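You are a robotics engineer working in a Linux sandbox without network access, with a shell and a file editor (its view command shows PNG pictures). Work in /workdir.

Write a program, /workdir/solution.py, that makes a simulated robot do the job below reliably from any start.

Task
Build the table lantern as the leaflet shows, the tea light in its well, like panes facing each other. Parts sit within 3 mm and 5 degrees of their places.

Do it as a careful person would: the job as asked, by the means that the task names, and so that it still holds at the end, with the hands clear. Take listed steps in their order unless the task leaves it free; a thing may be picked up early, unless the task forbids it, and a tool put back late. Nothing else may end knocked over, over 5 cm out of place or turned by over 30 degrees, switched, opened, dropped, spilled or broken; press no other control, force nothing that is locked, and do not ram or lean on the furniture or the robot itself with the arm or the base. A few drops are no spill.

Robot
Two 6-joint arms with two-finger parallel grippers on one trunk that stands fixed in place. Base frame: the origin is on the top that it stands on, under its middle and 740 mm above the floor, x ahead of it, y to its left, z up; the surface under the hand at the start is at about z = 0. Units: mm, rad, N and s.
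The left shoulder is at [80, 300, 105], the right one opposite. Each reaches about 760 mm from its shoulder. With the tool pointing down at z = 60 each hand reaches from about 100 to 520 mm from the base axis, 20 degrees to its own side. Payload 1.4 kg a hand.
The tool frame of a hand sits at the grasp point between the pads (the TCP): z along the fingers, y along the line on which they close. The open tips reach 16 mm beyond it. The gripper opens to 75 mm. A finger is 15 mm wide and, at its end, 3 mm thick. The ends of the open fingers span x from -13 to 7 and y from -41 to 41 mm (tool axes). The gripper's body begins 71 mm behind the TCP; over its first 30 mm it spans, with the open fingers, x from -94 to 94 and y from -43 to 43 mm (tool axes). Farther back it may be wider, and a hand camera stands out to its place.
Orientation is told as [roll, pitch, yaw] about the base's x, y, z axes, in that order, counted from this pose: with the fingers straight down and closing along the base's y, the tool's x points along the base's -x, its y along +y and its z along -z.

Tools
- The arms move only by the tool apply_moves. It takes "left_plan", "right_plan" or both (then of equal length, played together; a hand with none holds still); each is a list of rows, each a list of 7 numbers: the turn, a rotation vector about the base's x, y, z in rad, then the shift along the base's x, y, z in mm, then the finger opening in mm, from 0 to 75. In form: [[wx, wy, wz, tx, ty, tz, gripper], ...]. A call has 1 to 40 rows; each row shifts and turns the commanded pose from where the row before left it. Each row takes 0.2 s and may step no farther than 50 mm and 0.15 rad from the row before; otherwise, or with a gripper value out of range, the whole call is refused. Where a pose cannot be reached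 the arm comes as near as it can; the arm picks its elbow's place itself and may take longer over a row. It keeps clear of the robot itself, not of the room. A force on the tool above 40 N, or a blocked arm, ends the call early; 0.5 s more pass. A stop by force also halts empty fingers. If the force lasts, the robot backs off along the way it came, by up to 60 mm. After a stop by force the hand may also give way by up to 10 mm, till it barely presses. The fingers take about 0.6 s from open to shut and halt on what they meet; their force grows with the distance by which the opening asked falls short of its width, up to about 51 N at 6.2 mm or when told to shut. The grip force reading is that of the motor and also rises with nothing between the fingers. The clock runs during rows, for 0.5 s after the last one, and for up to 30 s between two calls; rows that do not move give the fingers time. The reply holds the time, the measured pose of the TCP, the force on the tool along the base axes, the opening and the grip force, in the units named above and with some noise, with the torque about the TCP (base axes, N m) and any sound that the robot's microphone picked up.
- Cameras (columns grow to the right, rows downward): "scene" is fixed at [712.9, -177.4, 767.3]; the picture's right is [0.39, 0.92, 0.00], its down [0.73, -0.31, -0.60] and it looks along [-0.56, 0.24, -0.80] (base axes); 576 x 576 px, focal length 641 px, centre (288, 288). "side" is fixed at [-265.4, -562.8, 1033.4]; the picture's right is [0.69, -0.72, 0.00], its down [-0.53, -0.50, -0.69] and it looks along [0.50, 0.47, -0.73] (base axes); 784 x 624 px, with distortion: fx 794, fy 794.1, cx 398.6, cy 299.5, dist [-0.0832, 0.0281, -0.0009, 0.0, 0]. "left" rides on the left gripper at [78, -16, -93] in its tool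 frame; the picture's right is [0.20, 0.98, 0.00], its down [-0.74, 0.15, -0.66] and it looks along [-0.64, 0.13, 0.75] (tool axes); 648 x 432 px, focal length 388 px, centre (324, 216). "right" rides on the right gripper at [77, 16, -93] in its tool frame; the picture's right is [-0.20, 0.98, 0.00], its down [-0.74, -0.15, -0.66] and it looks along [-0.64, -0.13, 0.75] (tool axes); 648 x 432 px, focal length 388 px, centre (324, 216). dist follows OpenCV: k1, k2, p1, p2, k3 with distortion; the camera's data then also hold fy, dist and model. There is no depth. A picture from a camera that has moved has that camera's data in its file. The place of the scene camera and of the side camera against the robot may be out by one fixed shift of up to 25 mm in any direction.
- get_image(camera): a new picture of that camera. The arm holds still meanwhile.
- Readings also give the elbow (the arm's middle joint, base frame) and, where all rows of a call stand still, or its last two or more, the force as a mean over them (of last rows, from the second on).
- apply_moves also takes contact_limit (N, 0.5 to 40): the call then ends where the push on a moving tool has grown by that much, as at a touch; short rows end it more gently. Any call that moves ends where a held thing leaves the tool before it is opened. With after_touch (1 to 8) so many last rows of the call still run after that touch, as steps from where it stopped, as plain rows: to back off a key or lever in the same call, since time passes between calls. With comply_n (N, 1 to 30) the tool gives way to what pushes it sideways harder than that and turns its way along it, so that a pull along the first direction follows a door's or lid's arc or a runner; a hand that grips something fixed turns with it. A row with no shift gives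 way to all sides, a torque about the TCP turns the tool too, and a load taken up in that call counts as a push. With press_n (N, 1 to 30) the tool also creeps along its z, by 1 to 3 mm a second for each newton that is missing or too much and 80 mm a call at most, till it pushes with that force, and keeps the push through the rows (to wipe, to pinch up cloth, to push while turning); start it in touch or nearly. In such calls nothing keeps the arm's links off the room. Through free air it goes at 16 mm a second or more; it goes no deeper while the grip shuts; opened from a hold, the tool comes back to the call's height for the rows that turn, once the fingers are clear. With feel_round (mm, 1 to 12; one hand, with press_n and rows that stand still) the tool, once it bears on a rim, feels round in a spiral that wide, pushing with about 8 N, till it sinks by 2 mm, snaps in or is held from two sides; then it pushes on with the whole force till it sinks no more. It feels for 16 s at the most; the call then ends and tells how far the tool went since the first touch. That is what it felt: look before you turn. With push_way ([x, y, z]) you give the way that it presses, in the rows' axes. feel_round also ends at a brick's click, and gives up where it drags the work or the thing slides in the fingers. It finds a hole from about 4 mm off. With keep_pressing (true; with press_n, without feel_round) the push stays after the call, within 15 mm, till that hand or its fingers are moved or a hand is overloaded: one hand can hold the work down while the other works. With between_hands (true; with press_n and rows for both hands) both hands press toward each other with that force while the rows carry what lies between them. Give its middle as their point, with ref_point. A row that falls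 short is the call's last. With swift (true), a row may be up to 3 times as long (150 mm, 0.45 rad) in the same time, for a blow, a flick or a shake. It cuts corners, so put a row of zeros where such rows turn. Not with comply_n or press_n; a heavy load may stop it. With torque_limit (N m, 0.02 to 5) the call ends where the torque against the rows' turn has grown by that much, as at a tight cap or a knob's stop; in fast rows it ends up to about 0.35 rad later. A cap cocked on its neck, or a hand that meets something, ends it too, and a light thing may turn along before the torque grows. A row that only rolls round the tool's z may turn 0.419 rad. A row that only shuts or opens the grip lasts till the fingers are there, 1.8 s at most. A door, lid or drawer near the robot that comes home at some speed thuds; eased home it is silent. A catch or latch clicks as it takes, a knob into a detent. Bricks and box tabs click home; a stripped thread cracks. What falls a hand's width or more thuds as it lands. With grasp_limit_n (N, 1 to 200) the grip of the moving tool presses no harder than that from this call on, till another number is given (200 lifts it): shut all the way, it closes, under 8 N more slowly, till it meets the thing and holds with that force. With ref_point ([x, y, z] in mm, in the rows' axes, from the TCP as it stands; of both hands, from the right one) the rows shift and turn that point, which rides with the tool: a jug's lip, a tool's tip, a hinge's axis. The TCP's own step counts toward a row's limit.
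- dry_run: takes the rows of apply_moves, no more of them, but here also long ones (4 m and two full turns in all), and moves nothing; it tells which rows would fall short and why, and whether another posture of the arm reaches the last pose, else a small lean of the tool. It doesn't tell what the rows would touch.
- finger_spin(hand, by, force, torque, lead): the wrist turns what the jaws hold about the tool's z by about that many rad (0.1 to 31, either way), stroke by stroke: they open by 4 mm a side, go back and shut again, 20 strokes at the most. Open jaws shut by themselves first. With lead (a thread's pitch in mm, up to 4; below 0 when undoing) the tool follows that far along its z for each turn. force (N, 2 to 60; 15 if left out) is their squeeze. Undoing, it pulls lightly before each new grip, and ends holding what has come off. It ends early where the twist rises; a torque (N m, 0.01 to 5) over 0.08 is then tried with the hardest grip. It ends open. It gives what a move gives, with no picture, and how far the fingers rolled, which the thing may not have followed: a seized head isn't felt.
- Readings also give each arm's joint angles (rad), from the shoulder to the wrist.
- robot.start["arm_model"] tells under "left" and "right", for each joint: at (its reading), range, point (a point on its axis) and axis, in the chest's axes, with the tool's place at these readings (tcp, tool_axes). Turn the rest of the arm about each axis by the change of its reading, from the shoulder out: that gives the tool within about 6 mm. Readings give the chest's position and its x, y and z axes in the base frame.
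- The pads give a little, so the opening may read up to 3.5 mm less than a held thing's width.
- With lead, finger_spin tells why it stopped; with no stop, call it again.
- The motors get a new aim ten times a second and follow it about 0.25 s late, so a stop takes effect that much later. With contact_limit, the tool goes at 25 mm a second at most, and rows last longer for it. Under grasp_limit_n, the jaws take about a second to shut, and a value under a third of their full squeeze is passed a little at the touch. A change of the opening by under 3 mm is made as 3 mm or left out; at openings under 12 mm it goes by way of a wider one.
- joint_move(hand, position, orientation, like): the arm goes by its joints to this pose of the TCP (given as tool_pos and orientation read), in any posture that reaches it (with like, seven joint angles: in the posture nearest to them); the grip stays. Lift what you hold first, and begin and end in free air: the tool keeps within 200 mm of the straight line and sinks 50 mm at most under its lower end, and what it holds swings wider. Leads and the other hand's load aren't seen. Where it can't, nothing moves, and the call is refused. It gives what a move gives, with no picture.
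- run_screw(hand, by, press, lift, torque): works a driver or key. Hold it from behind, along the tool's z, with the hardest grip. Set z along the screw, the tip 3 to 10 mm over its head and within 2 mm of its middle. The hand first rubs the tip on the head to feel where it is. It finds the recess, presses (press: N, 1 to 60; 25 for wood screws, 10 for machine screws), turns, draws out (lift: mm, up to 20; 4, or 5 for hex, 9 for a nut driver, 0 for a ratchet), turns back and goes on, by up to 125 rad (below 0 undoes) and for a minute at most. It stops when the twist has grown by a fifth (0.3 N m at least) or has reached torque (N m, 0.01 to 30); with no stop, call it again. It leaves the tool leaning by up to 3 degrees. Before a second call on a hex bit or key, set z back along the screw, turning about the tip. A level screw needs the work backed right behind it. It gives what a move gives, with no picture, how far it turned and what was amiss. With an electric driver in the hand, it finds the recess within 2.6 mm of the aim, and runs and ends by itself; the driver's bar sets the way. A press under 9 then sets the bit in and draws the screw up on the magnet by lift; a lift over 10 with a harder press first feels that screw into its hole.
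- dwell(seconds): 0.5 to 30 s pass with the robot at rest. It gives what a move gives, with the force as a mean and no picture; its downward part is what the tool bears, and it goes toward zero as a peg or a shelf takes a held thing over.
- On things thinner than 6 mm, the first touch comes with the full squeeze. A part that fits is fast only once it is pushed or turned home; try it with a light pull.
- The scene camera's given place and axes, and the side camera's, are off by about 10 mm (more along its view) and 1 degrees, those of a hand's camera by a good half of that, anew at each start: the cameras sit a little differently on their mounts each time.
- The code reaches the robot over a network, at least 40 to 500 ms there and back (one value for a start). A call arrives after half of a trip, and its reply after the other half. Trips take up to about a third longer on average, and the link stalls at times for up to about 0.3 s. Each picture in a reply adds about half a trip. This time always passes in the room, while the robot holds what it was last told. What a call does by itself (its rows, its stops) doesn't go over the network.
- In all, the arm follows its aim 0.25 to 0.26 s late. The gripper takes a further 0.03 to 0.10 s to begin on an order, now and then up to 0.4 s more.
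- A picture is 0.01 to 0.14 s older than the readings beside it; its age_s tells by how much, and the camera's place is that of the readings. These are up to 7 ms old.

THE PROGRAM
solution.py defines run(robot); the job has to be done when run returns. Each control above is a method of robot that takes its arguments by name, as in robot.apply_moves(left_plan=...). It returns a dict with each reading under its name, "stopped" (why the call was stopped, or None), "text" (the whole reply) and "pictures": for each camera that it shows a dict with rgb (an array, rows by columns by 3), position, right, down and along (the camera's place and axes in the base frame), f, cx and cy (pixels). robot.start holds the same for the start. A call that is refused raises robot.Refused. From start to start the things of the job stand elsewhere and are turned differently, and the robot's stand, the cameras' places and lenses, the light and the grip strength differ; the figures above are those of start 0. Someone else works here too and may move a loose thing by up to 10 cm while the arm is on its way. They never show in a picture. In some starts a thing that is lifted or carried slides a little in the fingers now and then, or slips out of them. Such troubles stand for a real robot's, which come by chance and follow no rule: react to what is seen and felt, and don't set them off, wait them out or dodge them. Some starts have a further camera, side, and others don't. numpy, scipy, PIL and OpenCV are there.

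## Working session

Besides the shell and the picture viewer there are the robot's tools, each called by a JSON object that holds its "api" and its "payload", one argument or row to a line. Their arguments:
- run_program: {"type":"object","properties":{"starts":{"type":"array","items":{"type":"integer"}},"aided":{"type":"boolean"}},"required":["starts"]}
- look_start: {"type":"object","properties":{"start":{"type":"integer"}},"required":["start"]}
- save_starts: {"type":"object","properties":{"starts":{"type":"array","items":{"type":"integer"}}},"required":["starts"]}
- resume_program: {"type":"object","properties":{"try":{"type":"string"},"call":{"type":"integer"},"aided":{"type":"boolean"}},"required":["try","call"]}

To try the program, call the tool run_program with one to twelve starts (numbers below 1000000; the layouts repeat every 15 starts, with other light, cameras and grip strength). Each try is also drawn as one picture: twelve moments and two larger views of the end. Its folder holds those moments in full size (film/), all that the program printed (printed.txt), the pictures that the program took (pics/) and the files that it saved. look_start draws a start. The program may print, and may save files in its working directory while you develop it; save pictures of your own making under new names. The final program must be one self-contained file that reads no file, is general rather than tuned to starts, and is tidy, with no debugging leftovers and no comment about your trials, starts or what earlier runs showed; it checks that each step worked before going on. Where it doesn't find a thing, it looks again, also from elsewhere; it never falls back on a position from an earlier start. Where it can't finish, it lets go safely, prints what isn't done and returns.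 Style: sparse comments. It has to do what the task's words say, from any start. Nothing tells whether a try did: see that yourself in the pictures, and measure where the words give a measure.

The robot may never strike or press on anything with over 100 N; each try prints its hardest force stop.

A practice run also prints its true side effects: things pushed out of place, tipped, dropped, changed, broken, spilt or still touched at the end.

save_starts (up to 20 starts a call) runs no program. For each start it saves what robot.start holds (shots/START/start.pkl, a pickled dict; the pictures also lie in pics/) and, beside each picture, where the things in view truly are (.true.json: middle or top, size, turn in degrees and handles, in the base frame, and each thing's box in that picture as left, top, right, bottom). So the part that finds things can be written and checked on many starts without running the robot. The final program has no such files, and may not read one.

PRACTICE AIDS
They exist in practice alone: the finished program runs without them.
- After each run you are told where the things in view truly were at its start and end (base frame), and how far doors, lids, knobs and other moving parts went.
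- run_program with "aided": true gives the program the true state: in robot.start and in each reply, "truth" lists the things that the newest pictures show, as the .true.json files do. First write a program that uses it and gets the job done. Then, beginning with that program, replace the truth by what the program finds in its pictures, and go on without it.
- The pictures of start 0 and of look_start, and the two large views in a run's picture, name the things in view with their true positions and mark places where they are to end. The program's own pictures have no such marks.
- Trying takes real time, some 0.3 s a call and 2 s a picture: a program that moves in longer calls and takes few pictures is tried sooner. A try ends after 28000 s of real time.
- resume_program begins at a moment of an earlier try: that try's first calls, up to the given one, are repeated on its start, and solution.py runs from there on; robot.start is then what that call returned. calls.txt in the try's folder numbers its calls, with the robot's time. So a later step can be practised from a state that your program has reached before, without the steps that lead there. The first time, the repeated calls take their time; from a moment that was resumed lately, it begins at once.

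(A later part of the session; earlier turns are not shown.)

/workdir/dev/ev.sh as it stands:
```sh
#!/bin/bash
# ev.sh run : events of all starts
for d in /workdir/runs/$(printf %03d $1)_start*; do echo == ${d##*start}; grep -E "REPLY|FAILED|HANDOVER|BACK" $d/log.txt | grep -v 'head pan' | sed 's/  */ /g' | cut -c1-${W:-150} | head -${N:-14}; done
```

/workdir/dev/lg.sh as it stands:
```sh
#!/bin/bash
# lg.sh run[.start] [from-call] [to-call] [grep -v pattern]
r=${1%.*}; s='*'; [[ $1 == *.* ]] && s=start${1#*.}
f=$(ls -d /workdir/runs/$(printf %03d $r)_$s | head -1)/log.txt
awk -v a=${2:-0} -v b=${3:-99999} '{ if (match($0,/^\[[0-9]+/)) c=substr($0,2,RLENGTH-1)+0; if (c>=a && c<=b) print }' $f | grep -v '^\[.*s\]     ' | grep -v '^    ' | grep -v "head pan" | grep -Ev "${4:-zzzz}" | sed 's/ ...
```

View /workdir/dev/v.png

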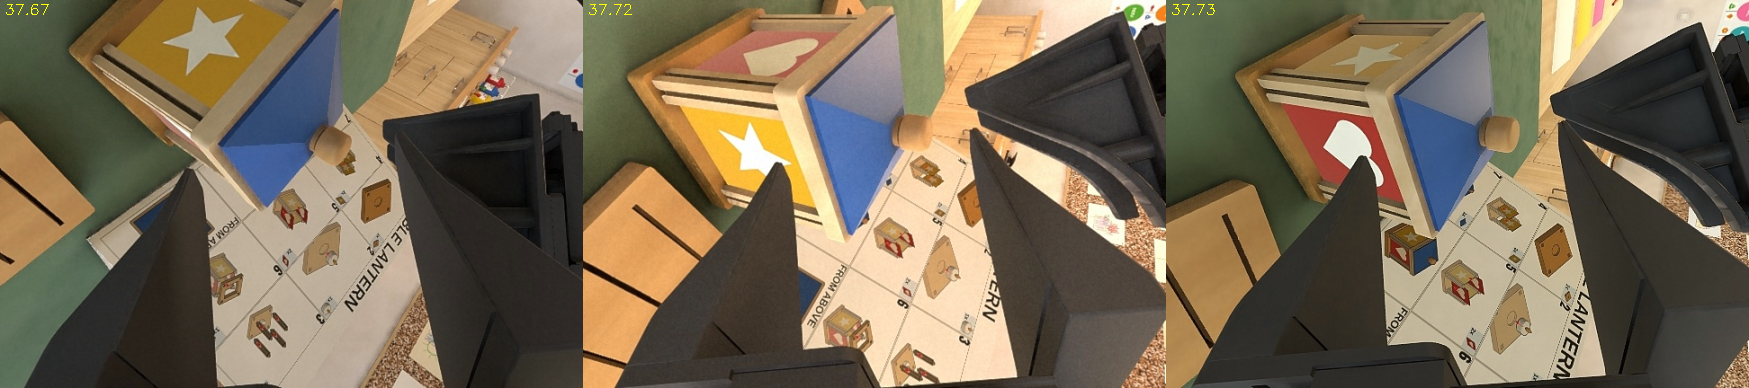

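View /workdir/runs/037_start67/film.png

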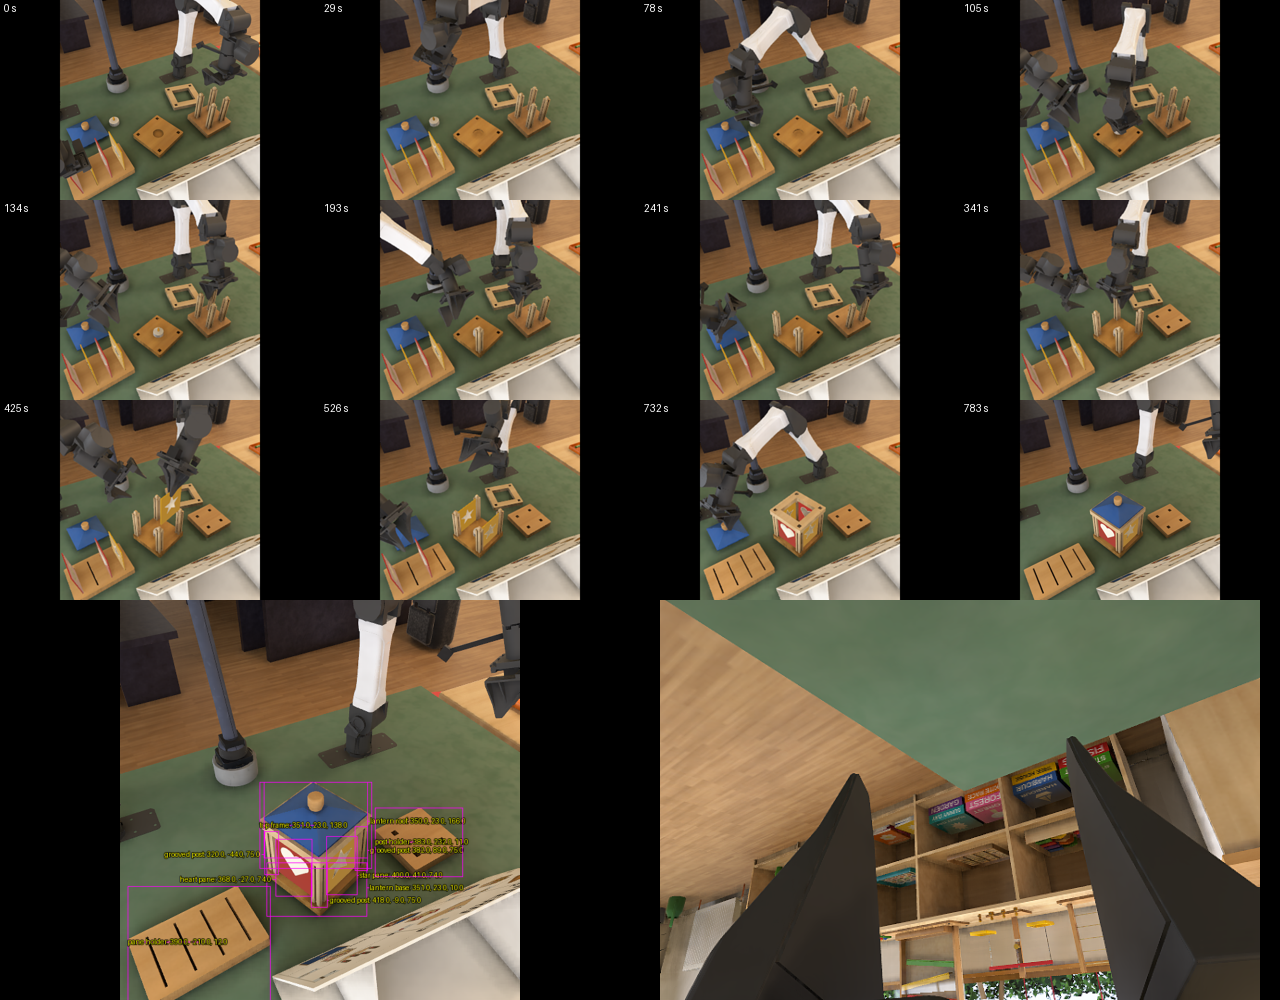

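{"api": "run_program", "payload": {
  "starts": [74,75,78,79,81,82,83,84,85,86,87,95]
}}

```text
start 74: the program ran to its end; ended at 687 s after 559 calls; force stops 0; side effects: none; picture: runs/038_start74/film.png
truly, at the start (base frame, mm): lantern base middle [366.0, -28.0, 10.0], turned -93.0 degrees; grooved post middle [404.0, 205.0, 77.0], turned -74.0 degrees; grooved post middle [422.0, 144.0, 77.0], turned -74.0 degrees; grooved post middle [484.0, 161.0, 77.0], turned -74.0 degrees; grooved post middle [466.0, 223.0, 77.0], turned -74.0 degrees; star pane middle [442.0, -199.0, 64.0], turned 2.0 degrees; heart pane middle [444.0, -245.0, 64.0], turned 2.0 degrees; star pane middle [445.0, -291.0, 64.0], turned 2.0 degrees; heart pane middle [447.0, -336.0, 64.0], turned 2.0 degrees; battery tea light middle [192.0, -77.0, 19.0], turned -72.0 degrees; top frame middle [232.0, 155.0, 8.0], turned -116.0 degrees; lantern roof middle [209.0, -215.0, 28.0], turned -109.0 degrees; pane holder middle [444.0, -267.0, 12.0], turned -88.0 degrees; post holder middle [444.0, 183.0, 11.0], turned -74.0 degrees; leaflet middle [654.0, -43.0, 133.0], turned -90.0 degrees
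truly, at the end (base frame, mm): lantern base middle [366.0, -28.0, 10.0], turned -93.0 degrees; grooved post middle [415.0, -84.0, 75.0], turned -3.0 degrees; grooved post middle [421.0, 21.0, 75.0], turned -93.0 degrees; grooved post middle [317.0, 27.0, 75.0], turned 177.0 degrees; grooved post middle [311.0, -77.0, 75.0], turned 177.0 degrees; star pane middle [314.0, -25.0, 74.0], turned 86.0 degrees; heart pane middle [368.0, 24.0, 74.0], turned -3.0 degrees; star pane middle [418.0, -31.0, 74.0], turned 86.0 degrees; heart pane middle [363.0, -80.0, 74.0], turned -3.0 degrees; battery tea light middle [366.0, -28.0, 34.0], turned -44.0 degrees; top frame middle [366.0, -29.0, 138.0], turned -93.0 degrees; lantern roof middle [366.0, -29.0, 166.0], turned -94.0 degrees; pane holder middle [444.0, -267.0, 12.0], turned -88.0 degrees; post holder middle [444.0, 183.0, 11.0], turned -74.0 degrees
Setback: the right arm stopped: stopped in row 7 (right hand): the held thing left the tool; the commanded pose is now the measured one.
The lantern is built.
rt 1057

start 75: the program ran to its end; ended at 917 s after 617 calls; force stops 0; side effects: none; picture: runs/038_start75/film.png
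truly, at the start (base frame, mm): lantern base middle [350.0, -18.0, 10.0], turned -121.0 degrees; grooved post middle [365.0, 222.0, 77.0], turned -77.0 degrees; grooved post middle [379.0, 159.0, 77.0], turned -77.0 degrees; grooved post middle [441.0, 173.0, 77.0], turned -77.0 degrees; grooved post middle [427.0, 236.0, 77.0], turned -77.0 degrees; star pane middle [404.0, -169.0, 64.0], turned -11.0 degrees; heart pane middle [395.0, -213.0, 64.0], turned -11.0 degrees; star pane middle [386.0, -257.0, 64.0], turned -11.0 degrees; heart pane middle [378.0, -302.0, 64.0], turned -11.0 degrees; battery tea light middle [211.0, -5.0, 19.0], turned -97.0 degrees; top frame middle [232.0, 208.0, 8.0], turned -104.0 degrees; lantern roof middle [202.0, -226.0, 28.0], turned -89.0 degrees; post holder middle [403.0, 198.0, 11.0], turned -77.0 degrees; pane holder middle [391.0, -235.0, 12.0], turned -101.0 degrees; leaflet middle [591.0, 22.0, 133.0], turned -89.0 degrees
truly, at the end (base frame, mm): lantern base middle [350.0, -18.0, 10.0], turned -121.0 degrees; grooved post middle [367.0, -89.0, 75.0], turned -121.0 degrees; grooved post middle [421.0, 0.0, 75.0], turned -119.0 degrees; grooved post middle [332.0, 54.0, 75.0], turned -31.0 degrees; grooved post middle [278.0, -35.0, 75.0], turned -121.0 degrees; star pane middle [305.0, 9.0, 74.0], turned 58.0 degrees; heart pane middle [322.0, -62.0, 74.0], turned -31.0 degrees; star pane middle [395.0, -44.0, 74.0], turned 59.0 degrees; heart pane middle [376.0, 27.0, 74.0], turned 149.0 degrees; battery tea light middle [351.0, -17.0, 34.0], turned -80.0 degrees; top frame middle [350.0, -17.0, 138.0], turned -31.0 degrees; lantern roof middle [349.0, -18.0, 166.0], turned -31.0 degrees; pane holder middle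 [391.0, -235.0, 12.0], turned -101.0 degrees; post holder middle [403.0, 198.0, 11.0], turned -77.0 degrees
The lantern is built.
rt 1339

start 78: the program ran to its end; ended at 753 s after 509 calls; force stops 0; side effects: none; picture: runs/038_start78/film.png
truly, at the start (base frame, mm): lantern base middle [329.0, 26.0, 10.0], turned -87.0 degrees; grooved post middle [356.0, 239.0, 77.0], turned -82.0 degrees; grooved post middle [365.0, 175.0, 77.0], turned -82.0 degrees; grooved post middle [428.0, 184.0, 77.0], turned -82.0 degrees; grooved post middle [419.0, 248.0, 77.0], turned -82.0 degrees; star pane middle [391.0, -113.0, 64.0], turned -1.0 degrees; heart pane middle [390.0, -158.0, 64.0], turned -1.0 degrees; star pane middle [389.0, -203.0, 64.0], turned -1.0 degrees; heart pane middle [388.0, -248.0, 64.0], turned -1.0 degrees; battery tea light middle [161.0, 7.0, 19.0], turned -81.0 degrees; top frame middle [158.0, 144.0, 8.0], turned -99.0 degrees; lantern roof middle [103.0, -115.0, 28.0], turned -98.0 degrees; pane holder middle [390.0, -180.0, 12.0], turned -91.0 degrees; post holder middle [392.0, 212.0, 11.0], turned -82.0 degrees; leaflet middle [610.0, 102.0, 133.0], turned -92.0 degrees
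truly, at the end (base frame, mm): lantern base middle [329.0, 26.0, 10.0], turned -87.0 degrees; grooved post middle [383.0, -24.0, 75.0], turned -177.0 degrees; grooved post middle [279.0, -29.0, 75.0], turned -176.0 degrees; grooved post middle [274.0, 75.0, 75.0], turned -176.0 degrees; grooved post middle [378.0, 81.0, 75.0], turned -178.0 degrees; star pane middle [332.0, -26.0, 74.0], turned 3.0 degrees; heart pane middle [277.0, 24.0, 74.0], turned 93.0 degrees; star pane middle [326.0, 79.0, 74.0], turned 3.0 degrees; heart pane middle [381.0, 29.0, 74.0], turned 93.0 degrees; battery tea light middle [329.0, 26.0, 34.0], turned -169.0 degrees; top frame middle [329.0, 26.0, 138.0], turned -177.0 degrees; lantern roof middle [328.0, 26.0, 166.0], turned 3.0 degrees; post holder middle [392.0, 212.0, 11.0], turned -82.0 degrees; pane holder middle [390.0, -180.0, 12.0], turned -91.0 degrees; leaflet middle [610.0, 102.0, 133.0], turned -92.0 degrees
The lantern is built.
rt 1132

start 79: the program ran to its end; ended at 749 s after 567 calls; force stops 0; side effects: none; picture: runs/038_start79/film.png
truly, at the start (base frame, mm): lantern base middle [380.0, -17.0, 10.0], turned -88.0 degrees; grooved post middle [415.0, 210.0, 77.0], turned -84.0 degrees; grooved post middle [421.0, 146.0, 77.0], turned -84.0 degrees; grooved post middle [485.0, 152.0, 77.0], turned -84.0 degrees; grooved post middle [478.0, 216.0, 77.0], turned -84.0 degrees; star pane middle [456.0, -130.0, 64.0], turned -2.0 degrees; heart pane middle [455.0, -175.0, 64.0], turned -2.0 degrees; star pane middle [453.0, -220.0, 64.0], turned -2.0 degrees; heart pane middle [452.0, -265.0, 64.0], turned -2.0 degrees; battery tea light middle [267.0, -127.0, 19.0], turned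 -99.0 degrees; top frame middle [273.0, 209.0, 8.0], turned -91.0 degrees; lantern roof middle [145.0, -134.0, 28.0], turned -125.0 degrees; pane holder middle [454.0, -198.0, 12.0], turned -92.0 degrees; post holder middle [450.0, 181.0, 11.0], turned -84.0 degrees; leaflet middle [640.0, 115.0, 133.0], turned -91.0 degrees
truly, at the end (base frame, mm): lantern base middle [380.0, -17.0, 10.0], turned -88.0 degrees; grooved post middle [434.0, -68.0, 75.0], turned -178.0 degrees; grooved post middle [330.0, -71.0, 75.0], turned -178.0 degrees; grooved post middle [327.0, 33.0, 75.0], turned -178.0 degrees; grooved post middle [430.0, 36.0, 75.0], turned -88.0 degrees; star pane middle [328.0, -19.0, 74.0], turned 91.0 degrees; heart pane middle [381.0, -70.0, 74.0], turned 2.0 degrees; star pane middle [432.0, -16.0, 74.0], turned 92.0 degrees; heart pane middle [378.0, 35.0, 74.0], turned 2.0 degrees; battery tea light middle [381.0, -17.0, 34.0], turned -82.0 degrees; top frame middle [380.0, -17.0, 138.0], turned -88.0 degrees; lantern roof middle [379.0, -18.0, 166.0], turned -178.0 degrees; pane holder middle [454.0, -198.0, 12.0], turned -92.0 degrees; post holder middle [449.0, 181.0, 11.0], turned -84.0 degrees; leaflet middle [640.0, 115.0, 133.0], turned -91.0 degrees
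The lantern is built.
rt 1149

start 81: the program ran to its end; ended at 992 s after 506 calls; force stops 0; side effects: none; picture: runs/038_start81/film.png
truly, at the start (base frame, mm): lantern base middle [314.0, -5.0, 10.0], turned -99.0 degrees; grooved post middle [384.0, 247.0, 77.0], turned -80.0 degrees; grooved post middle [395.0, 184.0, 77.0], turned -80.0 degrees; grooved post middle [458.0, 196.0, 77.0], turned -80.0 degrees; grooved post middle [447.0, 259.0, 77.0], turned -80.0 degrees; star pane middle [407.0, -145.0, 64.0], turned 1.0 degrees; heart pane middle [407.0, -191.0, 64.0], turned 1.0 degrees; star pane middle [408.0, -238.0, 64.0], turned 1.0 degrees; heart pane middle [409.0, -282.0, 64.0], turned 1.0 degrees; battery tea light middle [157.0, 48.0, 19.0], turned -89.0 degrees; top frame middle [244.0, 182.0, 8.0], turned -110.0 degrees; lantern roof middle [198.0, -206.0, 28.0], turned -70.0 degrees; pane holder middle [408.0, -212.0, 12.0], turned -89.0 degrees; post holder middle [421.0, 221.0, 11.0], turned -80.0 degrees; leaflet middle [590.0, -95.0, 133.0], turned -92.0 degrees
truly, at the end (base frame, mm): lantern base middle [314.0, -5.0, 10.0], turned -99.0 degrees; grooved post middle [357.0, -65.0, 75.0], turned -99.0 degrees; grooved post middle [374.0, 38.0, 75.0], turned -100.0 degrees; grooved post middle [271.0, 55.0, 75.0], turned 169.0 degrees; grooved post middle [254.0, -48.0, 75.0], turned 172.0 degrees; star pane middle [306.0, -56.0, 74.0], turned -9.0 degrees; heart pane middle [263.0, 3.0, 74.0], turned 80.0 degrees; star pane middle [323.0, 47.0, 74.0], turned -9.0 degrees; heart pane middle [365.0, -14.0, 74.0], turned 80.0 degrees; battery tea light middle [314.0, -4.0, 34.0], turned 47.0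 degrees; top frame middle [314.0, -5.0, 138.0], turned -10.0 degrees; lantern roof middle [314.0, -5.0, 166.0], turned -10.0 degrees; post holder middle [421.0, 221.0, 11.0], turned -80.0 degrees; pane holder middle [408.0, -212.0, 12.0], turned -89.0 degrees; leaflet middle [590.0, -95.0, 133.0], turned -92.0 degrees
The lantern is built.
rt 1366

start 82: the program ran to its end; ended at 562 s after 423 calls; force stops 0; side effects: none; picture: runs/038_start82/film.png
truly, at the start (base frame, mm): lantern base middle [351.0, 23.0, 10.0], turned -70.0 degrees; grooved post middle [349.0, 261.0, 77.0], turned -86.0 degrees; grooved post middle [353.0, 197.0, 77.0], turned -86.0 degrees; grooved post middle [417.0, 202.0, 77.0], turned -86.0 degrees; grooved post middle [412.0, 266.0, 77.0], turned -86.0 degrees; star pane middle [385.0, -143.0, 64.0], turned 4.0 degrees; heart pane middle [389.0, -187.0, 64.0], turned 5.0 degrees; star pane middle [392.0, -232.0, 64.0], turned 5.0 degrees; heart pane middle [396.0, -281.0, 64.0], turned 4.0 degrees; battery tea light middle [210.0, -96.0, 19.0], turned -86.0 degrees; top frame middle [212.0, 224.0, 8.0], turned -103.0 degrees; lantern roof middle [210.0, -202.0, 28.0], turned -83.0 degrees; pane holder middle [391.0, -210.0, 12.0], turned -86.0 degrees; post holder middle [383.0, 231.0, 11.0], turned -86.0 degrees; leaflet middle [600.0, 74.0, 133.0], turned -93.0 degrees
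truly, at the end (base frame, mm): lantern base middle [351.0, 23.0, 10.0], turned -70.0 degrees; grooved post middle [418.0, -9.0, 75.0], turned -160.0 degrees; grooved post middle [320.0, -44.0, 75.0], turned -160.0 degrees; grooved post middle [285.0, 54.0, 75.0], turned -160.0 degrees; grooved post middle [382.0, 90.0, 75.0], turned -161.0 degrees; star pane middle [387.0, -146.0, 64.0], turned 4.0 degrees; heart pane middle [389.0, -187.0, 64.0], turned 5.0 degrees; star pane middle [401.0, 40.0, 74.0], turned 110.0 degrees; heart pane middle [396.0, -281.0, 64.0], turned 4.0 degrees; battery tea light middle [352.0, 23.0, 34.0], turned 3.0 degrees; top frame middle [212.0, 224.0, 8.0], turned -103.0 degrees; lantern roof middle [210.0, -202.0, 28.0], turned -83.0 degrees; post holder middle [382.0, 232.0, 11.0], turned -86.0 degrees; pane holder middle [391.0, -210.0, 12.0], turned -86.0 degrees
Setback: something isn't where it was.
Setback: the right arm can't reach that far.
Setback: the right arm can't reach that far.
Setback: the right arm can't reach that far.
Setback: the right arm can't reach that far.
Setback: the right arm can't reach that far.
Setback: the right arm can't reach that far.
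Setback: the right arm can't reach that far.
Setback: the right arm can't reach that far.
Setback: the right arm can't reach that far.
<run_path>.Failed: the right arm can't reach that far
Not in place: star pane, heart pane, heart pane, top frame, roof
rt 815

start 83: the program ran to its end; ended at 729 s after 635 calls; force stops 0; side effects: none; picture: runs/038_start83/film.png
truly, at the start (base frame, mm): lantern base middle [356.0, -6.0, 10.0], turned -102.0 degrees; grooved post middle [350.0, 223.0, 77.0], turned -98.0 degrees; grooved post middle [341.0, 159.0, 77.0], turned -98.0 degrees; grooved post middle [404.0, 150.0, 77.0], turned -98.0 degrees; grooved post middle [413.0, 214.0, 77.0], turned -98.0 degrees; star pane middle [369.0, -149.0, 64.0], turned -2.0 degrees; heart pane middle [367.0, -194.0, 64.0], turned -2.0 degrees; star pane middle [365.0, -239.0, 64.0], turned -2.0 degrees; heart pane middle [363.0, -283.0, 64.0], turned -2.0 degrees; battery tea light middle [176.0, -10.0, 19.0], turned -68.0 degrees; top frame middle [141.0, 132.0, 8.0], turned -113.0 degrees; lantern roof middle [157.0, -147.0, 28.0], turned -92.0 degrees; pane holder middle [366.0, -216.0, 12.0], turned -92.0 degrees; post holder middle [377.0, 186.0, 11.0], turned -98.0 degrees; leaflet middle [582.0, 29.0, 133.0], turned -83.0 degrees
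truly, at the end (base frame, mm): lantern base middle [356.0, -6.0, 10.0], turned -102.0 degrees; grooved post middle [397.0, -67.0, 75.0], turned -102.0 degrees; grooved post middle [418.0, 35.0, 75.0], turned -102.0 degrees; grooved post middle [316.0, 56.0, 75.0], turned -102.0 degrees; grooved post middle [295.0, -46.0, 75.0], turned 169.0 degrees; star pane middle [347.0, -57.0, 74.0], turned -12.0 degrees; heart pane middle [306.0, 5.0, 74.0], turned 78.0 degrees; star pane middle [367.0, 45.0, 74.0], turned -12.0 degrees; heart pane middle [407.0, -16.0, 74.0], turned 78.0 degrees; battery tea light middle [357.0, -6.0, 34.0], turned -79.0 degrees; top frame middle [356.0, -6.0, 138.0], turned 168.0 degrees; lantern roof middle [355.0, -6.0, 166.0], turned -12.0 degrees; pane holder middle [366.0, -216.0, 12.0], turned -92.0 degrees; post holder middle [377.0, 186.0, 11.0], turned -98.0 degrees
The lantern is built.
rt 1149

start 84: the program ran to its end; ended at 805 s after 573 calls; force stops 0; side effects: none; picture: runs/038_start84/film.png
truly, at the start (base frame, mm): lantern base middle [345.0, 1.0, 10.0], turned -84.0 degrees; grooved post middle [413.0, 200.0, 77.0], turned -59.0 degrees; grooved post middle [446.0, 145.0, 77.0], turned -59.0 degrees; grooved post middle [501.0, 178.0, 77.0], turned -59.0 degrees; grooved post middle [468.0, 233.0, 77.0], turned -59.0 degrees; star pane middle [445.0, -142.0, 64.0], turned 7.0 degrees; heart pane middle [450.0, -187.0, 64.0], turned 7.0 degrees; star pane middle [456.0, -232.0, 64.0], turned 7.0 degrees; heart pane middle [462.0, -280.0, 64.0], turned 7.0 degrees; battery tea light middle [296.0, -112.0, 19.0], turned -75.0 degrees; top frame middle [287.0, 163.0, 8.0], turned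 -90.0 degrees; lantern roof middle [148.0, -137.0, 28.0], turned -124.0 degrees; pane holder middle [453.0, -209.0, 12.0], turned -83.0 degrees; post holder middle [457.0, 189.0, 11.0], turned -59.0 degrees; leaflet middle [660.0, -17.0, 133.0], turned -91.0 degrees
truly, at the end (base frame, mm): lantern base middle [345.0, 1.0, 10.0], turned -84.0 degrees; grooved post middle [402.0, -46.0, 75.0], turned -174.0 degrees; grooved post middle [392.0, 57.0, 75.0], turned -174.0 degrees; grooved post middle [288.0, 47.0, 75.0], turned -84.0 degrees; grooved post middle [298.0, -56.0, 75.0], turned -84.0 degrees; star pane middle [293.0, -4.0, 74.0], turned 95.0 degrees; heart pane middle [350.0, -51.0, 74.0], turned 6.0 degrees; star pane middle [397.0, 6.0, 74.0], turned 96.0 degrees; heart pane middle [339.0, 53.0, 74.0], turned 5.0 degrees; battery tea light middle [346.0, 1.0, 34.0], turned -72.0 degrees; top frame middle [345.0, 0.0, 138.0], turned -84.0 degrees; lantern roof middle [345.0, 0.0, 166.0], turned -84.0 degrees; pane holder middle [453.0, -209.0, 12.0], turned -83.0 degrees; post holder middle [457.0, 189.0, 11.0], turned -59.0 degrees
The lantern is built.
rt 1223

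start 85: the program ran to its end; ended at 724 s after 524 calls; force stops 0; side effects: none; picture: runs/038_start85/film.png
truly, at the start (base frame, mm): lantern base middle [338.0, 5.0, 10.0], turned -93.0 degrees; grooved post middle [339.0, 240.0, 77.0], turned -79.0 degrees; grooved post middle [350.0, 177.0, 77.0], turned -79.0 degrees; grooved post middle [413.0, 189.0, 77.0], turned -79.0 degrees; grooved post middle [402.0, 252.0, 77.0], turned -79.0 degrees; star pane middle [394.0, -117.0, 64.0], turned 7.0 degrees; heart pane middle [399.0, -161.0, 64.0], turned 7.0 degrees; star pane middle [404.0, -206.0, 64.0], turned 7.0 degrees; heart pane middle [410.0, -251.0, 64.0], turned 7.0 degrees; battery tea light middle [170.0, -52.0, 19.0], turned -99.0 degrees; top frame middle [149.0, 126.0, 8.0], turned -70.0 degrees; lantern roof middle [226.0, -232.0, 28.0], turned -128.0 degrees; post holder middle [376.0, 215.0, 11.0], turned -79.0 degrees; pane holder middle [402.0, -184.0, 12.0], turned -83.0 degrees; leaflet middle [607.0, -16.0, 133.0], turned -90.0 degrees
truly, at the end (base frame, mm): lantern base middle [338.0, 4.0, 10.0], turned -93.0 degrees; grooved post middle [387.0, -50.0, 75.0], turned -91.0 degrees; grooved post middle [393.0, 54.0, 75.0], turned -95.0 degrees; grooved post middle [289.0, 60.0, 75.0], turned 177.0 degrees; grooved post middle [283.0, -45.0, 75.0], turned 177.0 degrees; star pane middle [334.0, -48.0, 74.0], turned -3.0 degrees; heart pane middle [286.0, 8.0, 74.0], turned 87.0 degrees; star pane middle [341.0, 57.0, 74.0], turned -3.0 degrees; heart pane middle [390.0, 2.0, 74.0], turned 87.0 degrees; battery tea light middle [339.0, 4.0, 34.0], turned -113.0 degrees; top frame middle [338.0,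 4.0, 138.0], turned -93.0 degrees; lantern roof middle [338.0, 5.0, 166.0], turned 177.0 degrees; post holder middle [375.0, 215.0, 11.0], turned -79.0 degrees; pane holder middle [402.0, -184.0, 12.0], turned -83.0 degrees
The lantern is built.
rt 1115

start 86: the program ran to its end; ended at 888 s after 523 calls; force stops 0; side effects: none; picture: runs/038_start86/film.png
truly, at the start (base frame, mm): lantern base middle [366.0, 49.0, 10.0], turned -89.0 degrees; grooved post middle [415.0, 234.0, 77.0], turned -78.0 degrees; grooved post middle [428.0, 172.0, 77.0], turned -78.0 degrees; grooved post middle [490.0, 185.0, 77.0], turned -78.0 degrees; grooved post middle [477.0, 247.0, 77.0], turned -78.0 degrees; star pane middle [456.0, -101.0, 64.0], turned -13.0 degrees; heart pane middle [446.0, -145.0, 64.0], turned -13.0 degrees; star pane middle [437.0, -188.0, 64.0], turned -13.0 degrees; heart pane middle [427.0, -232.0, 64.0], turned -13.0 degrees; battery tea light middle [195.0, -4.0, 19.0], turned -83.0 degrees; top frame middle [188.0, 162.0, 8.0], turned -81.0 degrees; lantern roof middle [176.0, -106.0, 28.0], turned -89.0 degrees; post holder middle [452.0, 209.0, 11.0], turned -78.0 degrees; pane holder middle [441.0, -166.0, 12.0], turned -103.0 degrees; leaflet middle [661.0, 75.0, 133.0], turned -88.0 degrees
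truly, at the end (base frame, mm): lantern base middle [366.0, 49.0, 10.0], turned -89.0 degrees; grooved post middle [419.0, -2.0, 75.0], turned -89.0 degrees; grooved post middle [416.0, 102.0, 75.0], turned -89.0 degrees; grooved post middle [313.0, 100.0, 75.0], turned -90.0 degrees; grooved post middle [315.0, -5.0, 75.0], turned -89.0 degrees; star pane middle [367.0, -3.0, 74.0], turned 1.0 degrees; heart pane middle [313.0, 47.0, 74.0], turned 91.0 degrees; star pane middle [365.0, 100.0, 74.0], turned -179.0 degrees; heart pane middle [418.0, 49.0, 74.0], turned 91.0 degrees; battery tea light middle [366.0, 49.0, 34.0], turned -103.0 degrees; top frame middle [366.0, 48.0, 138.0], turned 1.0 degrees; lantern roof middle [365.0, 49.0, 166.0], turned 1.0 degrees; post holder middle [452.0, 209.0, 11.0], turned -78.0 degrees; pane holder middle [441.0, -166.0, 12.0], turned -103.0 degrees
The lantern is built.
rt 1274

start 87: the program ran to its end; ended at 664 s after 517 calls; force stops 0; side effects: none; picture: runs/038_start87/film.png
truly, at the start (base frame, mm): lantern base middle [338.0, 6.0, 10.0], turned -94.0 degrees; grooved post middle [341.0, 211.0, 77.0], turned -54.0 degrees; grooved post middle [378.0, 159.0, 77.0], turned -54.0 degrees; grooved post middle [430.0, 196.0, 77.0], turned -54.0 degrees; grooved post middle [392.0, 248.0, 77.0], turned -54.0 degrees; star pane middle [376.0, -114.0, 64.0], turned 4.0 degrees; heart pane middle [379.0, -159.0, 64.0], turned 4.0 degrees; star pane middle [382.0, -204.0, 64.0], turned 4.0 degrees; heart pane middle [385.0, -249.0, 64.0], turned 4.0 degrees; battery tea light middle [163.0, 11.0, 19.0], turned -89.0 degrees; top frame middle [198.0, 220.0, 8.0], turned -100.0 degrees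; lantern roof middle [202.0, -155.0, 28.0], turned -107.0 degrees; pane holder middle [381.0, -182.0, 12.0], turned -86.0 degrees; post holder middle [385.0, 204.0, 11.0], turned -54.0 degrees; leaflet middle [594.0, 48.0, 133.0], turned -92.0 degrees
truly, at the end (base frame, mm): lantern base middle [338.0, 6.0, 10.0], turned -94.0 degrees; grooved post middle [386.0, -50.0, 75.0], turned -4.0 degrees; grooved post middle [282.0, -43.0, 75.0], turned 176.0 degrees; grooved post middle [289.0, 61.0, 75.0], turned 175.0 degrees; grooved post middle [393.0, 54.0, 75.0], turned -4.0 degrees; heart pane middle [334.0, -46.0, 74.0], turned -4.0 degrees; star pane middle [389.0, 2.0, 74.0], turned 86.0 degrees; heart pane middle [341.0, 58.0, 74.0], turned -4.0 degrees; battery tea light middle [338.0, 5.0, 34.0], turned -91.0 degrees; top frame middle [338.0, 5.0, 138.0], turned -4.0 degrees; lantern roof middle [337.0, 6.0, 166.0], turned -94.0 degrees; post holder middle [385.0, 204.0, 11.0], turned -54.0 degrees; pane holder middle [381.0, -182.0, 12.0], turned -86.0 degrees
The lantern is built.
rt 1023

start 95: the program ran to its end; ended at 807 s after 547 calls; force stops 0; side effects: none; picture: runs/038_start95/film.png
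truly, at the start (base frame, mm): lantern base middle [306.0, -4.0, 10.0], turned -73.0 degrees; grooved post middle [334.0, 226.0, 77.0], turned -84.0 degrees; grooved post middle [341.0, 162.0, 77.0], turned -84.0 degrees; grooved post middle [405.0, 169.0, 77.0], turned -84.0 degrees; grooved post middle [398.0, 233.0, 77.0], turned -84.0 degrees; star pane middle [385.0, -159.0, 64.0], turned 0.0 degrees; heart pane middle [385.0, -204.0, 64.0], turned 0.0 degrees; star pane middle [384.0, -245.0, 64.0], turned 0.0 degrees; heart pane middle [384.0, -294.0, 64.0], turned 0.0 degrees; battery tea light middle [241.0, -133.0, 19.0], turned -125.0 degrees; top frame middle [187.0, 173.0, 8.0], turned -91.0 degrees; lantern roof middle [125.0, -138.0, 28.0], turned -97.0 degrees; pane holder middle [384.0, -226.0, 12.0], turned -90.0 degrees; post holder middle [370.0, 197.0, 11.0], turned -84.0 degrees; leaflet middle [582.0, -13.0, 133.0], turned -87.0 degrees
truly, at the end (base frame, mm): lantern base middle [306.0, -4.0, 10.0], turned -73.0 degrees; grooved post middle [371.0, -39.0, 75.0], turned -163.0 degrees; grooved post middle [272.0, -70.0, 75.0], turned -163.0 degrees; grooved post middle [241.0, 30.0, 75.0], turned -163.0 degrees; grooved post middle [341.0, 61.0, 75.0], turned -164.0 degrees; star pane middle [257.0, -19.0, 74.0], turned 107.0 degrees; heart pane middle [321.0, -54.0, 74.0], turned 17.0 degrees; star pane middle [357.0, 11.0, 74.0], turned 107.0 degrees; heart pane middle [290.0, 45.0, 74.0], turned 17.0 degrees; battery tea light middle [306.0, -4.0, 34.0], turned -112.0 degrees; top frame middle [306.0, -5.0, 138.0], turned -163.0 degrees; lantern roof middle [306.0, -5.0, 166.0], turned -73.0 degrees; pane holder middle [384.0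, -226.0, 12.0], turned -90.0 degrees; post holder middle [370.0, 197.0, 11.0], turned -84.0 degrees
The lantern is built.
rt 1141
```

```bash
cd /workdir/dev && mkdir -p /tmp/pics && for d in /workdir/runs/038_*; do mv $d/pics /tmp/pics/$(basename $d) 2>/dev/null; done; ./ev.sh 38 | head -40; grep -n "CHOOSE\|DELIV" ../runs/038_start82/log.txt | tail -14 | cut -c1-160
```

```text
== 74
[499 606s] REPLY {'stopped': 'stopped in row 7 (right hand): the held thing left the tool; the commanded pose is now the measured one'}
[499 606s] FAILED in glide the right arm stopped: stopped in row 7 (right hand): the held thing left the tool; the commanded pose is now the measured 
[502 610s] FAILED in travel no free way for the right arm
[503 615s] FAILED in view the right camera can't get a view
[503 615s] FAILED in travel no free way for the right arm
== 75
[436 643s] HANDOVER [ 1.33 -0.25 1.77 0.48 0.35 -0.84] [-5. 0. 95.]
== 78
== 79
[247 340s] HANDOVER [ 1.15 -0.54 2.01 0.43 0.21 -0.9 ] [-16. 0. 95.]
== 81
== 82
[267 362s] HANDOVER [ 1.16 -0.34 1.83 0.55 0.31 -0.93] [-5. 0. 95.]
[342 475s] FAILED in deliver something isn't where it was
[345 481s] FAILED in glide the right arm can't reach that far
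[346 483s] FAILED in glide the right arm can't reach that far
[347 484s] FAILED in glide the right arm can't reach that far
[348 484s] FAILED in glide the right arm can't reach that far
[349 485s] FAILED in glide the right arm can't reach that far
[350 486s] FAILED in glide the right arm can't reach that far
[351 487s] FAILED in glide the right arm can't reach that far
[352 488s] FAILED in glide the right arm can't reach that far
[353 489s] FAILED in glide the right arm can't reach that far
[421 552s] DELIVERED star pane [ 1.7 -0.1 0.1 1.5 -0.4 1.3] BACK
== 83
== 84
== 85
== 86
[227 392s] HANDOVER [ 1.19 -0.28 2.11 -0.03 0.29 -1.06] [-5. 0. 89.]
== 87
== 95
29:[26 53s] CHOOSE tea light left pad [ 0.  0. 13.] lean 10 seat [ 0.  0. 16.] rt 0.9
74:[67 110s] DELIVERED tea light [ 0.2 -0.  -0.2 -0.1  0.8  0.2] 
75:[67 110s] CHOOSE post left pad [ 0.  0. 88.] lean 25 seat [-52. -52.   9.] rt 0.1
140:[125 177s] DELIVERED post [-0.3 -0.1 -0.1  0.1 -0.  -0.1] 
141:[125 177s] CHOOSE post left pad [ 0.  0. 88.] lean 25 seat [-52.  52.   9.] rt 0.1
189:[169 235s] DELIVERED post [-0.1  0.   0.2  0.1  0.3  0.3] 
190:[169 235s] CHOOSE post left pad [ 0.  0. 88.] lean 25 seat [ 52. -52.   9.] rt 0.1
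236:[211 285s] DELIVERED post [-0.   0.  -0.1 -0.3 -0.  -0. ] 
237:[211 285s] CHOOSE post left pad [ 0.  0. 88.] lean 25 seat [52. 52.  9.] rt 0.1
281:[251 339s] DELIVERED post [-0.1  0.1  0.2 -0.1 -0.2  0.2] 
282:[251 339s] CHOOSE star pane right pad [-32.   0.  89.] lean 53 seat [  0. -52.  20.] rt 2.3
357:[321 438s] DELIVERED star pane [-0.2  0.1  0.  -0.5 -0.3  0.1] 
358:[321 438s] CHOOSE star pane right pad [27.  0. 95.] lean 54 seat [ 0. 52. 20.] rt 1.5
502:[421 552s] DELIVERED star pane [ 1.7 -0.1  0.1  1.5 -0.4  1.3] BACK
```

View /workdir/runs/038_start82/film.png

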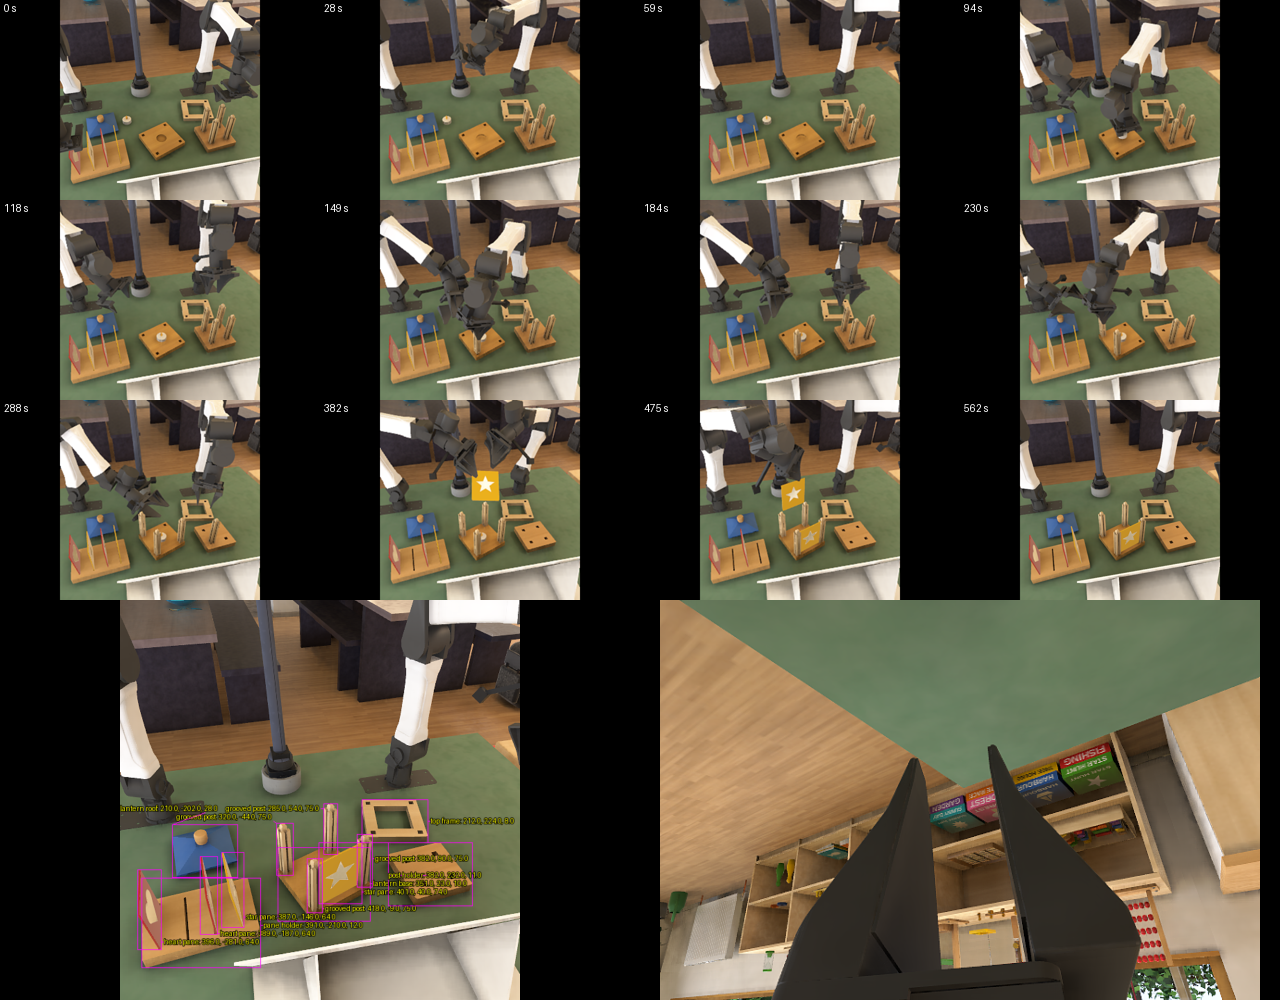

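```bash
cd /workdir/dev && W=230 N=60 ./lg.sh 38.82 321 360; echo; W=200 N=50 ./lg.sh 38.82 360 423 glide
```

```text
[321 438s] look right top fr 0.91/7; base 0.79/26; post h 0.92/22; tea li 0.84/19; post 0.85/23; post 0.75/34; post 0.75/39; post 0.57/11; star p 0.87/25 
[321 438s] DELIVERED star pane [-0.2 0.1 0 -0.5 -0.3 0.1] 
[321 438s] CHOOSE star pane right pad [27 0 95] lean 54 seat [0 52 20] rt 1.5
[322 443s] fingers right 26 -> 26.0 0.1 moved [0.3 0.5 0.5]
[323 447s] travel right [338 -131 176] q [0.62 -0.25 2 0.59 0.45 0.37] lead [-8 -5 12 -11 -12 9] rt 3.2 dt 4.4
[324 447s] look right post 0.79/57; post 0.85/50; heart 0.79/6; star p 0.68/10 
[325 450s] travel right [377 -141 137] q [0.61 -0.25 2 0.59 0.44 0.37] lead [-3 2 13 -11 -7 6] rt 2.0 dt 2.7
[326 450s] look right post 0.77/29; heart 0.68/20; heart 0.76/45; star p 0.72/16 
[327 452s] glide right z 117.8 err [-0.2 1 1 ] [-0.1 0.2 -0.1] lead [-7 3 7 -23 -13 -8] F [-2.9, -0.2, -0.4] gap 26.0
[328 452s] look right post 0.71/11; heart 0.88/15; heart 0.71/68; star p 0.67/19 
[329 454s] glide right z 109.4 err [0.6 -0.3 2.1] [0.2 -0 0.2] lead [-2 10 7 -15 -5 -4] F [-2.8, -0.8, -1.1] gap 26.0
[330 455s] glide right z 107.3 err [1.3 -1.6 0.1] [-0.1 -0 -0.4] lead [2 7 10 -11 -2 4] F [0.8, 0.0, 1.7] gap 26.0
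[331 456s] glide right z 107.2 err [0.6 -0.8 -0 ] [0.1 0.1 -0.1] lead [6 -7 11 -11 1 -3] F [2.5, 1.5, -0.5] gap 26.0
[332 457s] glide right z 107.1 err [-0.4 0.6 -0.1] [-0.2 -0 0.2] lead [4 -6 10 -9 1 1] F [4.8, 1.3, 0.8] gap 26.0
[333 458s] glide right z 106.3 err [-1.4 0.1 -1 ] [-0.2 0.2 -0 ] lead [-3 -3 -4 -3 -7 3] F [-1.0, -0.2, -2.8] gap 26.0
[335 461s] fingers right 0.0 -> 2.2 32.7 moved [-0.5 -0.6 0 ]
[336 463s] glide right z 136.8 err [-0.4 -0.2 -3.4] [-0.1 0.3 -0.1] lead [-1 -11 -9 6 -1 -2] F [0.0, -1.2, -3.6] gap 2.0
[337 463s] look right heart 0.69/34; !star p 0.44/20 
[337 463s] hold: pad [24.6 -0 94.1] up in tool [-53.6 -0 ]
[338 468s] travel left [350 419 239] q [0.39 0.04 1.08 1.64 0.01 0 ] lead [7 -5 -6 6 -3 -3] rt 7.2 dt 4.6
[339 472s] travel right [347 -12 281] q [0.65 0.33 0.8 1.7 -0.87 -1.06] lead [5 6 -5 5 -5 -6] rt 6.1 dt 4.5
[340 472s] look right !star p 0.48/20 
[341 475s] travel right [310 21 257] q [0.65 0.33 0.8 1.7 -0.87 -1.06] lead [5 8 -5 5 -10 -11] rt 3.0 dt 2.5
[342 475s] look right star p 0.79/15 
[342 475s] FAILED in deliver something isn't where it was
[343 476s] RECOVER star pane held []
[344 481s] travel left [209 37 293] q [-1.01 -0.25 1.25 1.55 -0.14 -1.3 ] lead [-5 -9 6 -3 -2 -9] rt 6.9 dt 5.3
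[345 481s] look left top fr 0.98/14; base 0.79/23; post h 0.96/32; pane h 0.95/9; star p 0.78/57; tea li 0.92/15; post 0.87/17; post 0.88/39; post 0.82/26; heart 0.93/11 
[345 481s] FAILED in glide the right arm can't reach that far
[346 483s] RECOVER star pane held []
[346 483s] FAILED in glide the right arm can't reach that far
[347 484s] RECOVER star pane held []
[347 484s] FAILED in glide the right arm can't reach that far
[348 484s] RECOVER star pane held []
[348 484s] FAILED in glide the right arm can't reach that far
[349 485s] RECOVER star pane held []
[349 485s] FAILED in glide the right arm can't reach that far
[350 486s] RECOVER star pane held []
[350 486s] FAILED in glide the right arm can't reach that far
[351 487s] RECOVER star pane held []
[351 487s] FAILED in glide the right arm can't reach that far
[352 488s] RECOVER star pane held []
[352 488s] FAILED in glide the right arm can't reach that far
[353 489s] RECOVER star pane held []
[353 489s] FAILED in glide the right arm can't reach that far
[354 490s] RECOVER star pane held []
[354 490s] Traceback (most recent call last):
 File "solution.py", line 1979, in play
 File "solution.py", line 1835, in build
 File "solution.py", line 1896, in f
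 File "solution.py", line 1792, in fill
 File "solution.py", line 1648, in lift
 File "solution.py", line 1896, in f
 File "solution.py", line 1016, in glide
<run_path>.Failed: the right arm can't reach that far

[355 495s] travel right [401 -91 253] q [0.54 -0.14 1.82 0.65 0.39 0.33] lead [-1 2 9 -12 10 8] rt 7.1 dt 5.3
[356 495s] look left top fr 0.98/14; base 0.79/23; post h 0.96/32; pane h 0.95/9; star p 0.87/46; tea li 0.93/15; post 0.87/17; post 0.86/23; post 0.86/41; post 0.82/26; star p 0.94/21; heart 0.95/7 
[357 495s] look right star p 0.80/15 
[358 498s] travel right [410 -137 157] q [0.55 -0.14 1.81 0.66 0.39 0.33] lead [-5 -2 5 -7 4 7] rt 3.5 dt 3.3

[360 498s] look right star p 0.71/15; heart 0.68/29 
[361 500s] fingers left 75.0 -> 75.0 0.2 moved [-0.3 -0.4 0.6]
[362 506s] travel left [376 32 169] q [-0.69 0.31 1.07 1.43 0.29 1.04] lead [1 12 1 -4 1 5] rt 6.6 dt 5.1
[363 506s] look left roof 0.79/34; base 0.98/15; pane h 0.94/25; star p 0.82/58; post 0.80/19; post 0.89/74; post 0.78/20; star p 0.74/14 
[364 506s] look right star p 0.70/15; heart 0.69/29 
[366 508s] look left roof 0.79/34; base 0.98/15; pane h 0.94/25; star p 0.82/57; post 0.70/22; post 0.90/74; post 0.79/20; star p 0.73/13 
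[367 508s] look right star p 0.66/15; heart 0.74/38 
[367 508s] hold: pad [21.9 0 113.4] up in tool [-53.4 0.2]
[370 511s] look left roof 0.79/34; base 0.98/15; pane h 0.94/25; star p 0.92/57; post 0.77/22; post 0.90/74; post 0.79/20; star p 0.73/13 
[371 511s] look right star p 0.71/15; heart 0.69/33 
[371 511s] hold: pad [21.7 0 113.4] up in tool [-53.3 0.2]
[380 519s] look left roof 0.79/34; base 0.98/15; pane h 0.94/25; star p 0.86/48; post 0.70/23; post 0.90/74; post 0.80/20; star p 0.73/13 
[381 519s] look right star p 0.72/14; heart 0.74/32 
[381 519s] hold: pad [21.8 0 113.3] up in tool [-54 0.2]
[383 521s] look left roof 0.79/34; base 0.98/15; pane h 0.94/25; star p 0.88/50; post 0.77/22; post 0.90/74; post 0.79/20; star p 0.73/13 
[384 521s] look right star p 0.69/14; heart 0.69/34 
[384 521s] hold: pad [21.8 -0 113.3] up in tool [-54 0.2]
[390 527s] look left roof 0.79/34; base 0.98/15; pane h 0.94/26; star p 0.82/48; post 0.78/19; post 0.90/74; post 0.80/20; star p 0.72/13 
[391 527s] look right star p 0.68/14; heart 0.73/31 
[391 527s] hold: pad [21.8 -0 113.3] up in tool [-55 0.2]
[393 529s] look left roof 0.79/34; base 0.98/15; pane h 0.93/25; star p 0.86/47; post 0.77/22; post 0.90/74; post 0.79/20; star p 0.72/13 
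[394 529s] look right star p 0.72/14; heart 0.66/35 
[394 529s] hold: pad [21.6 -0 113.3] up in tool [-55.1 0.3]
[397 532s] look left roof 0.79/34; base 0.98/15; pane h 0.94/25; star p 0.79/57; post 0.78/22; post 0.90/74; post 0.79/20; star p 0.72/13 
[398 532s] look right star p 0.73/14; heart 0.68/29 
[398 532s] hold: pad [21.6 -0 113.3] up in tool [-55.1 0.3]
[403 537s] look left roof 0.79/34; base 0.98/15; pane h 0.94/26; star p 0.83/48; post 0.78/19; post 0.90/74; post 0.80/20; star p 0.72/13 
[404 537s] look right star p 0.72/16; heart 0.70/32 
[404 537s] hold: pad [21.6 -0 113.4] up in tool [-56.1 0.3]
[406 539s] look left roof 0.79/34; base 0.98/15; pane h 0.94/25; star p 0.88/48; post 0.77/23; post 0.90/74; post 0.79/20; star p 0.72/13 
[407 539s] look right star p 0.76/16; heart 0.68/33 
[407 539s] hold: pad [21.5 -0 113.4] up in tool [-56.2 0.3]
[415 546s] look left roof 0.79/34; base 0.98/15; pane h 0.95/26; star p 0.90/44; post 0.71/24; post 0.90/74; post 0.79/20; star p 0.72/13 
[416 546s] look right star p 0.76/16; heart 0.72/51 
[416 546s] hold: pad [21.7 -0 113.4] up in tool [-56.3 0.3]
[416 546s] INSERTED [1.3 -0 ] low 0
[418 549s] fingers right 26 -> 26.0 0.1 moved [0.7 -0.2 0.5]
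[420 552s] look right post 0.80/20; heart 0.75/18; heart 0.77/34; !star p 0.05/12 
[421 552s] look left roof 0.79/34; base 0.98/15; pane h 0.95/26; post 0.77/22; post 0.91/74; post 0.78/20; heart 0.91/6; star p 0.72/13; heart 0.65/10; star p 0.86/47 
[421 552s] DELIVERED star pane [1.7 -0.1 0.1 1.5 -0.4 1.3] BACK
[422 557s] travel left [349 421 241] q [0.39 0.05 1.07 1.64 0.01 0 ] lead [2 -8 7 0 -5 -8] rt 3.6 dt 5.3
[423 562s] travel right [352 -419 240] q [-0.39 0.05 1.07 1.68 0.02 0.04] lead [-6 3 0 4 -6 -5] rt 3.9 dt 5.0
[423 562s] travel left [349 421 241] q [0.39 0.05 1.07 1.64 0.01 -0 ] lead [2 -8 7 0 -5 -8] rt 0.0 dt 0.0
[423 562s] travel right [352 -419 240] q [-0.39 0.05 1.07 1.68 0.02 0.04] lead [-6 3 0 4 -6 -5] rt 0.0 dt 0.0
```

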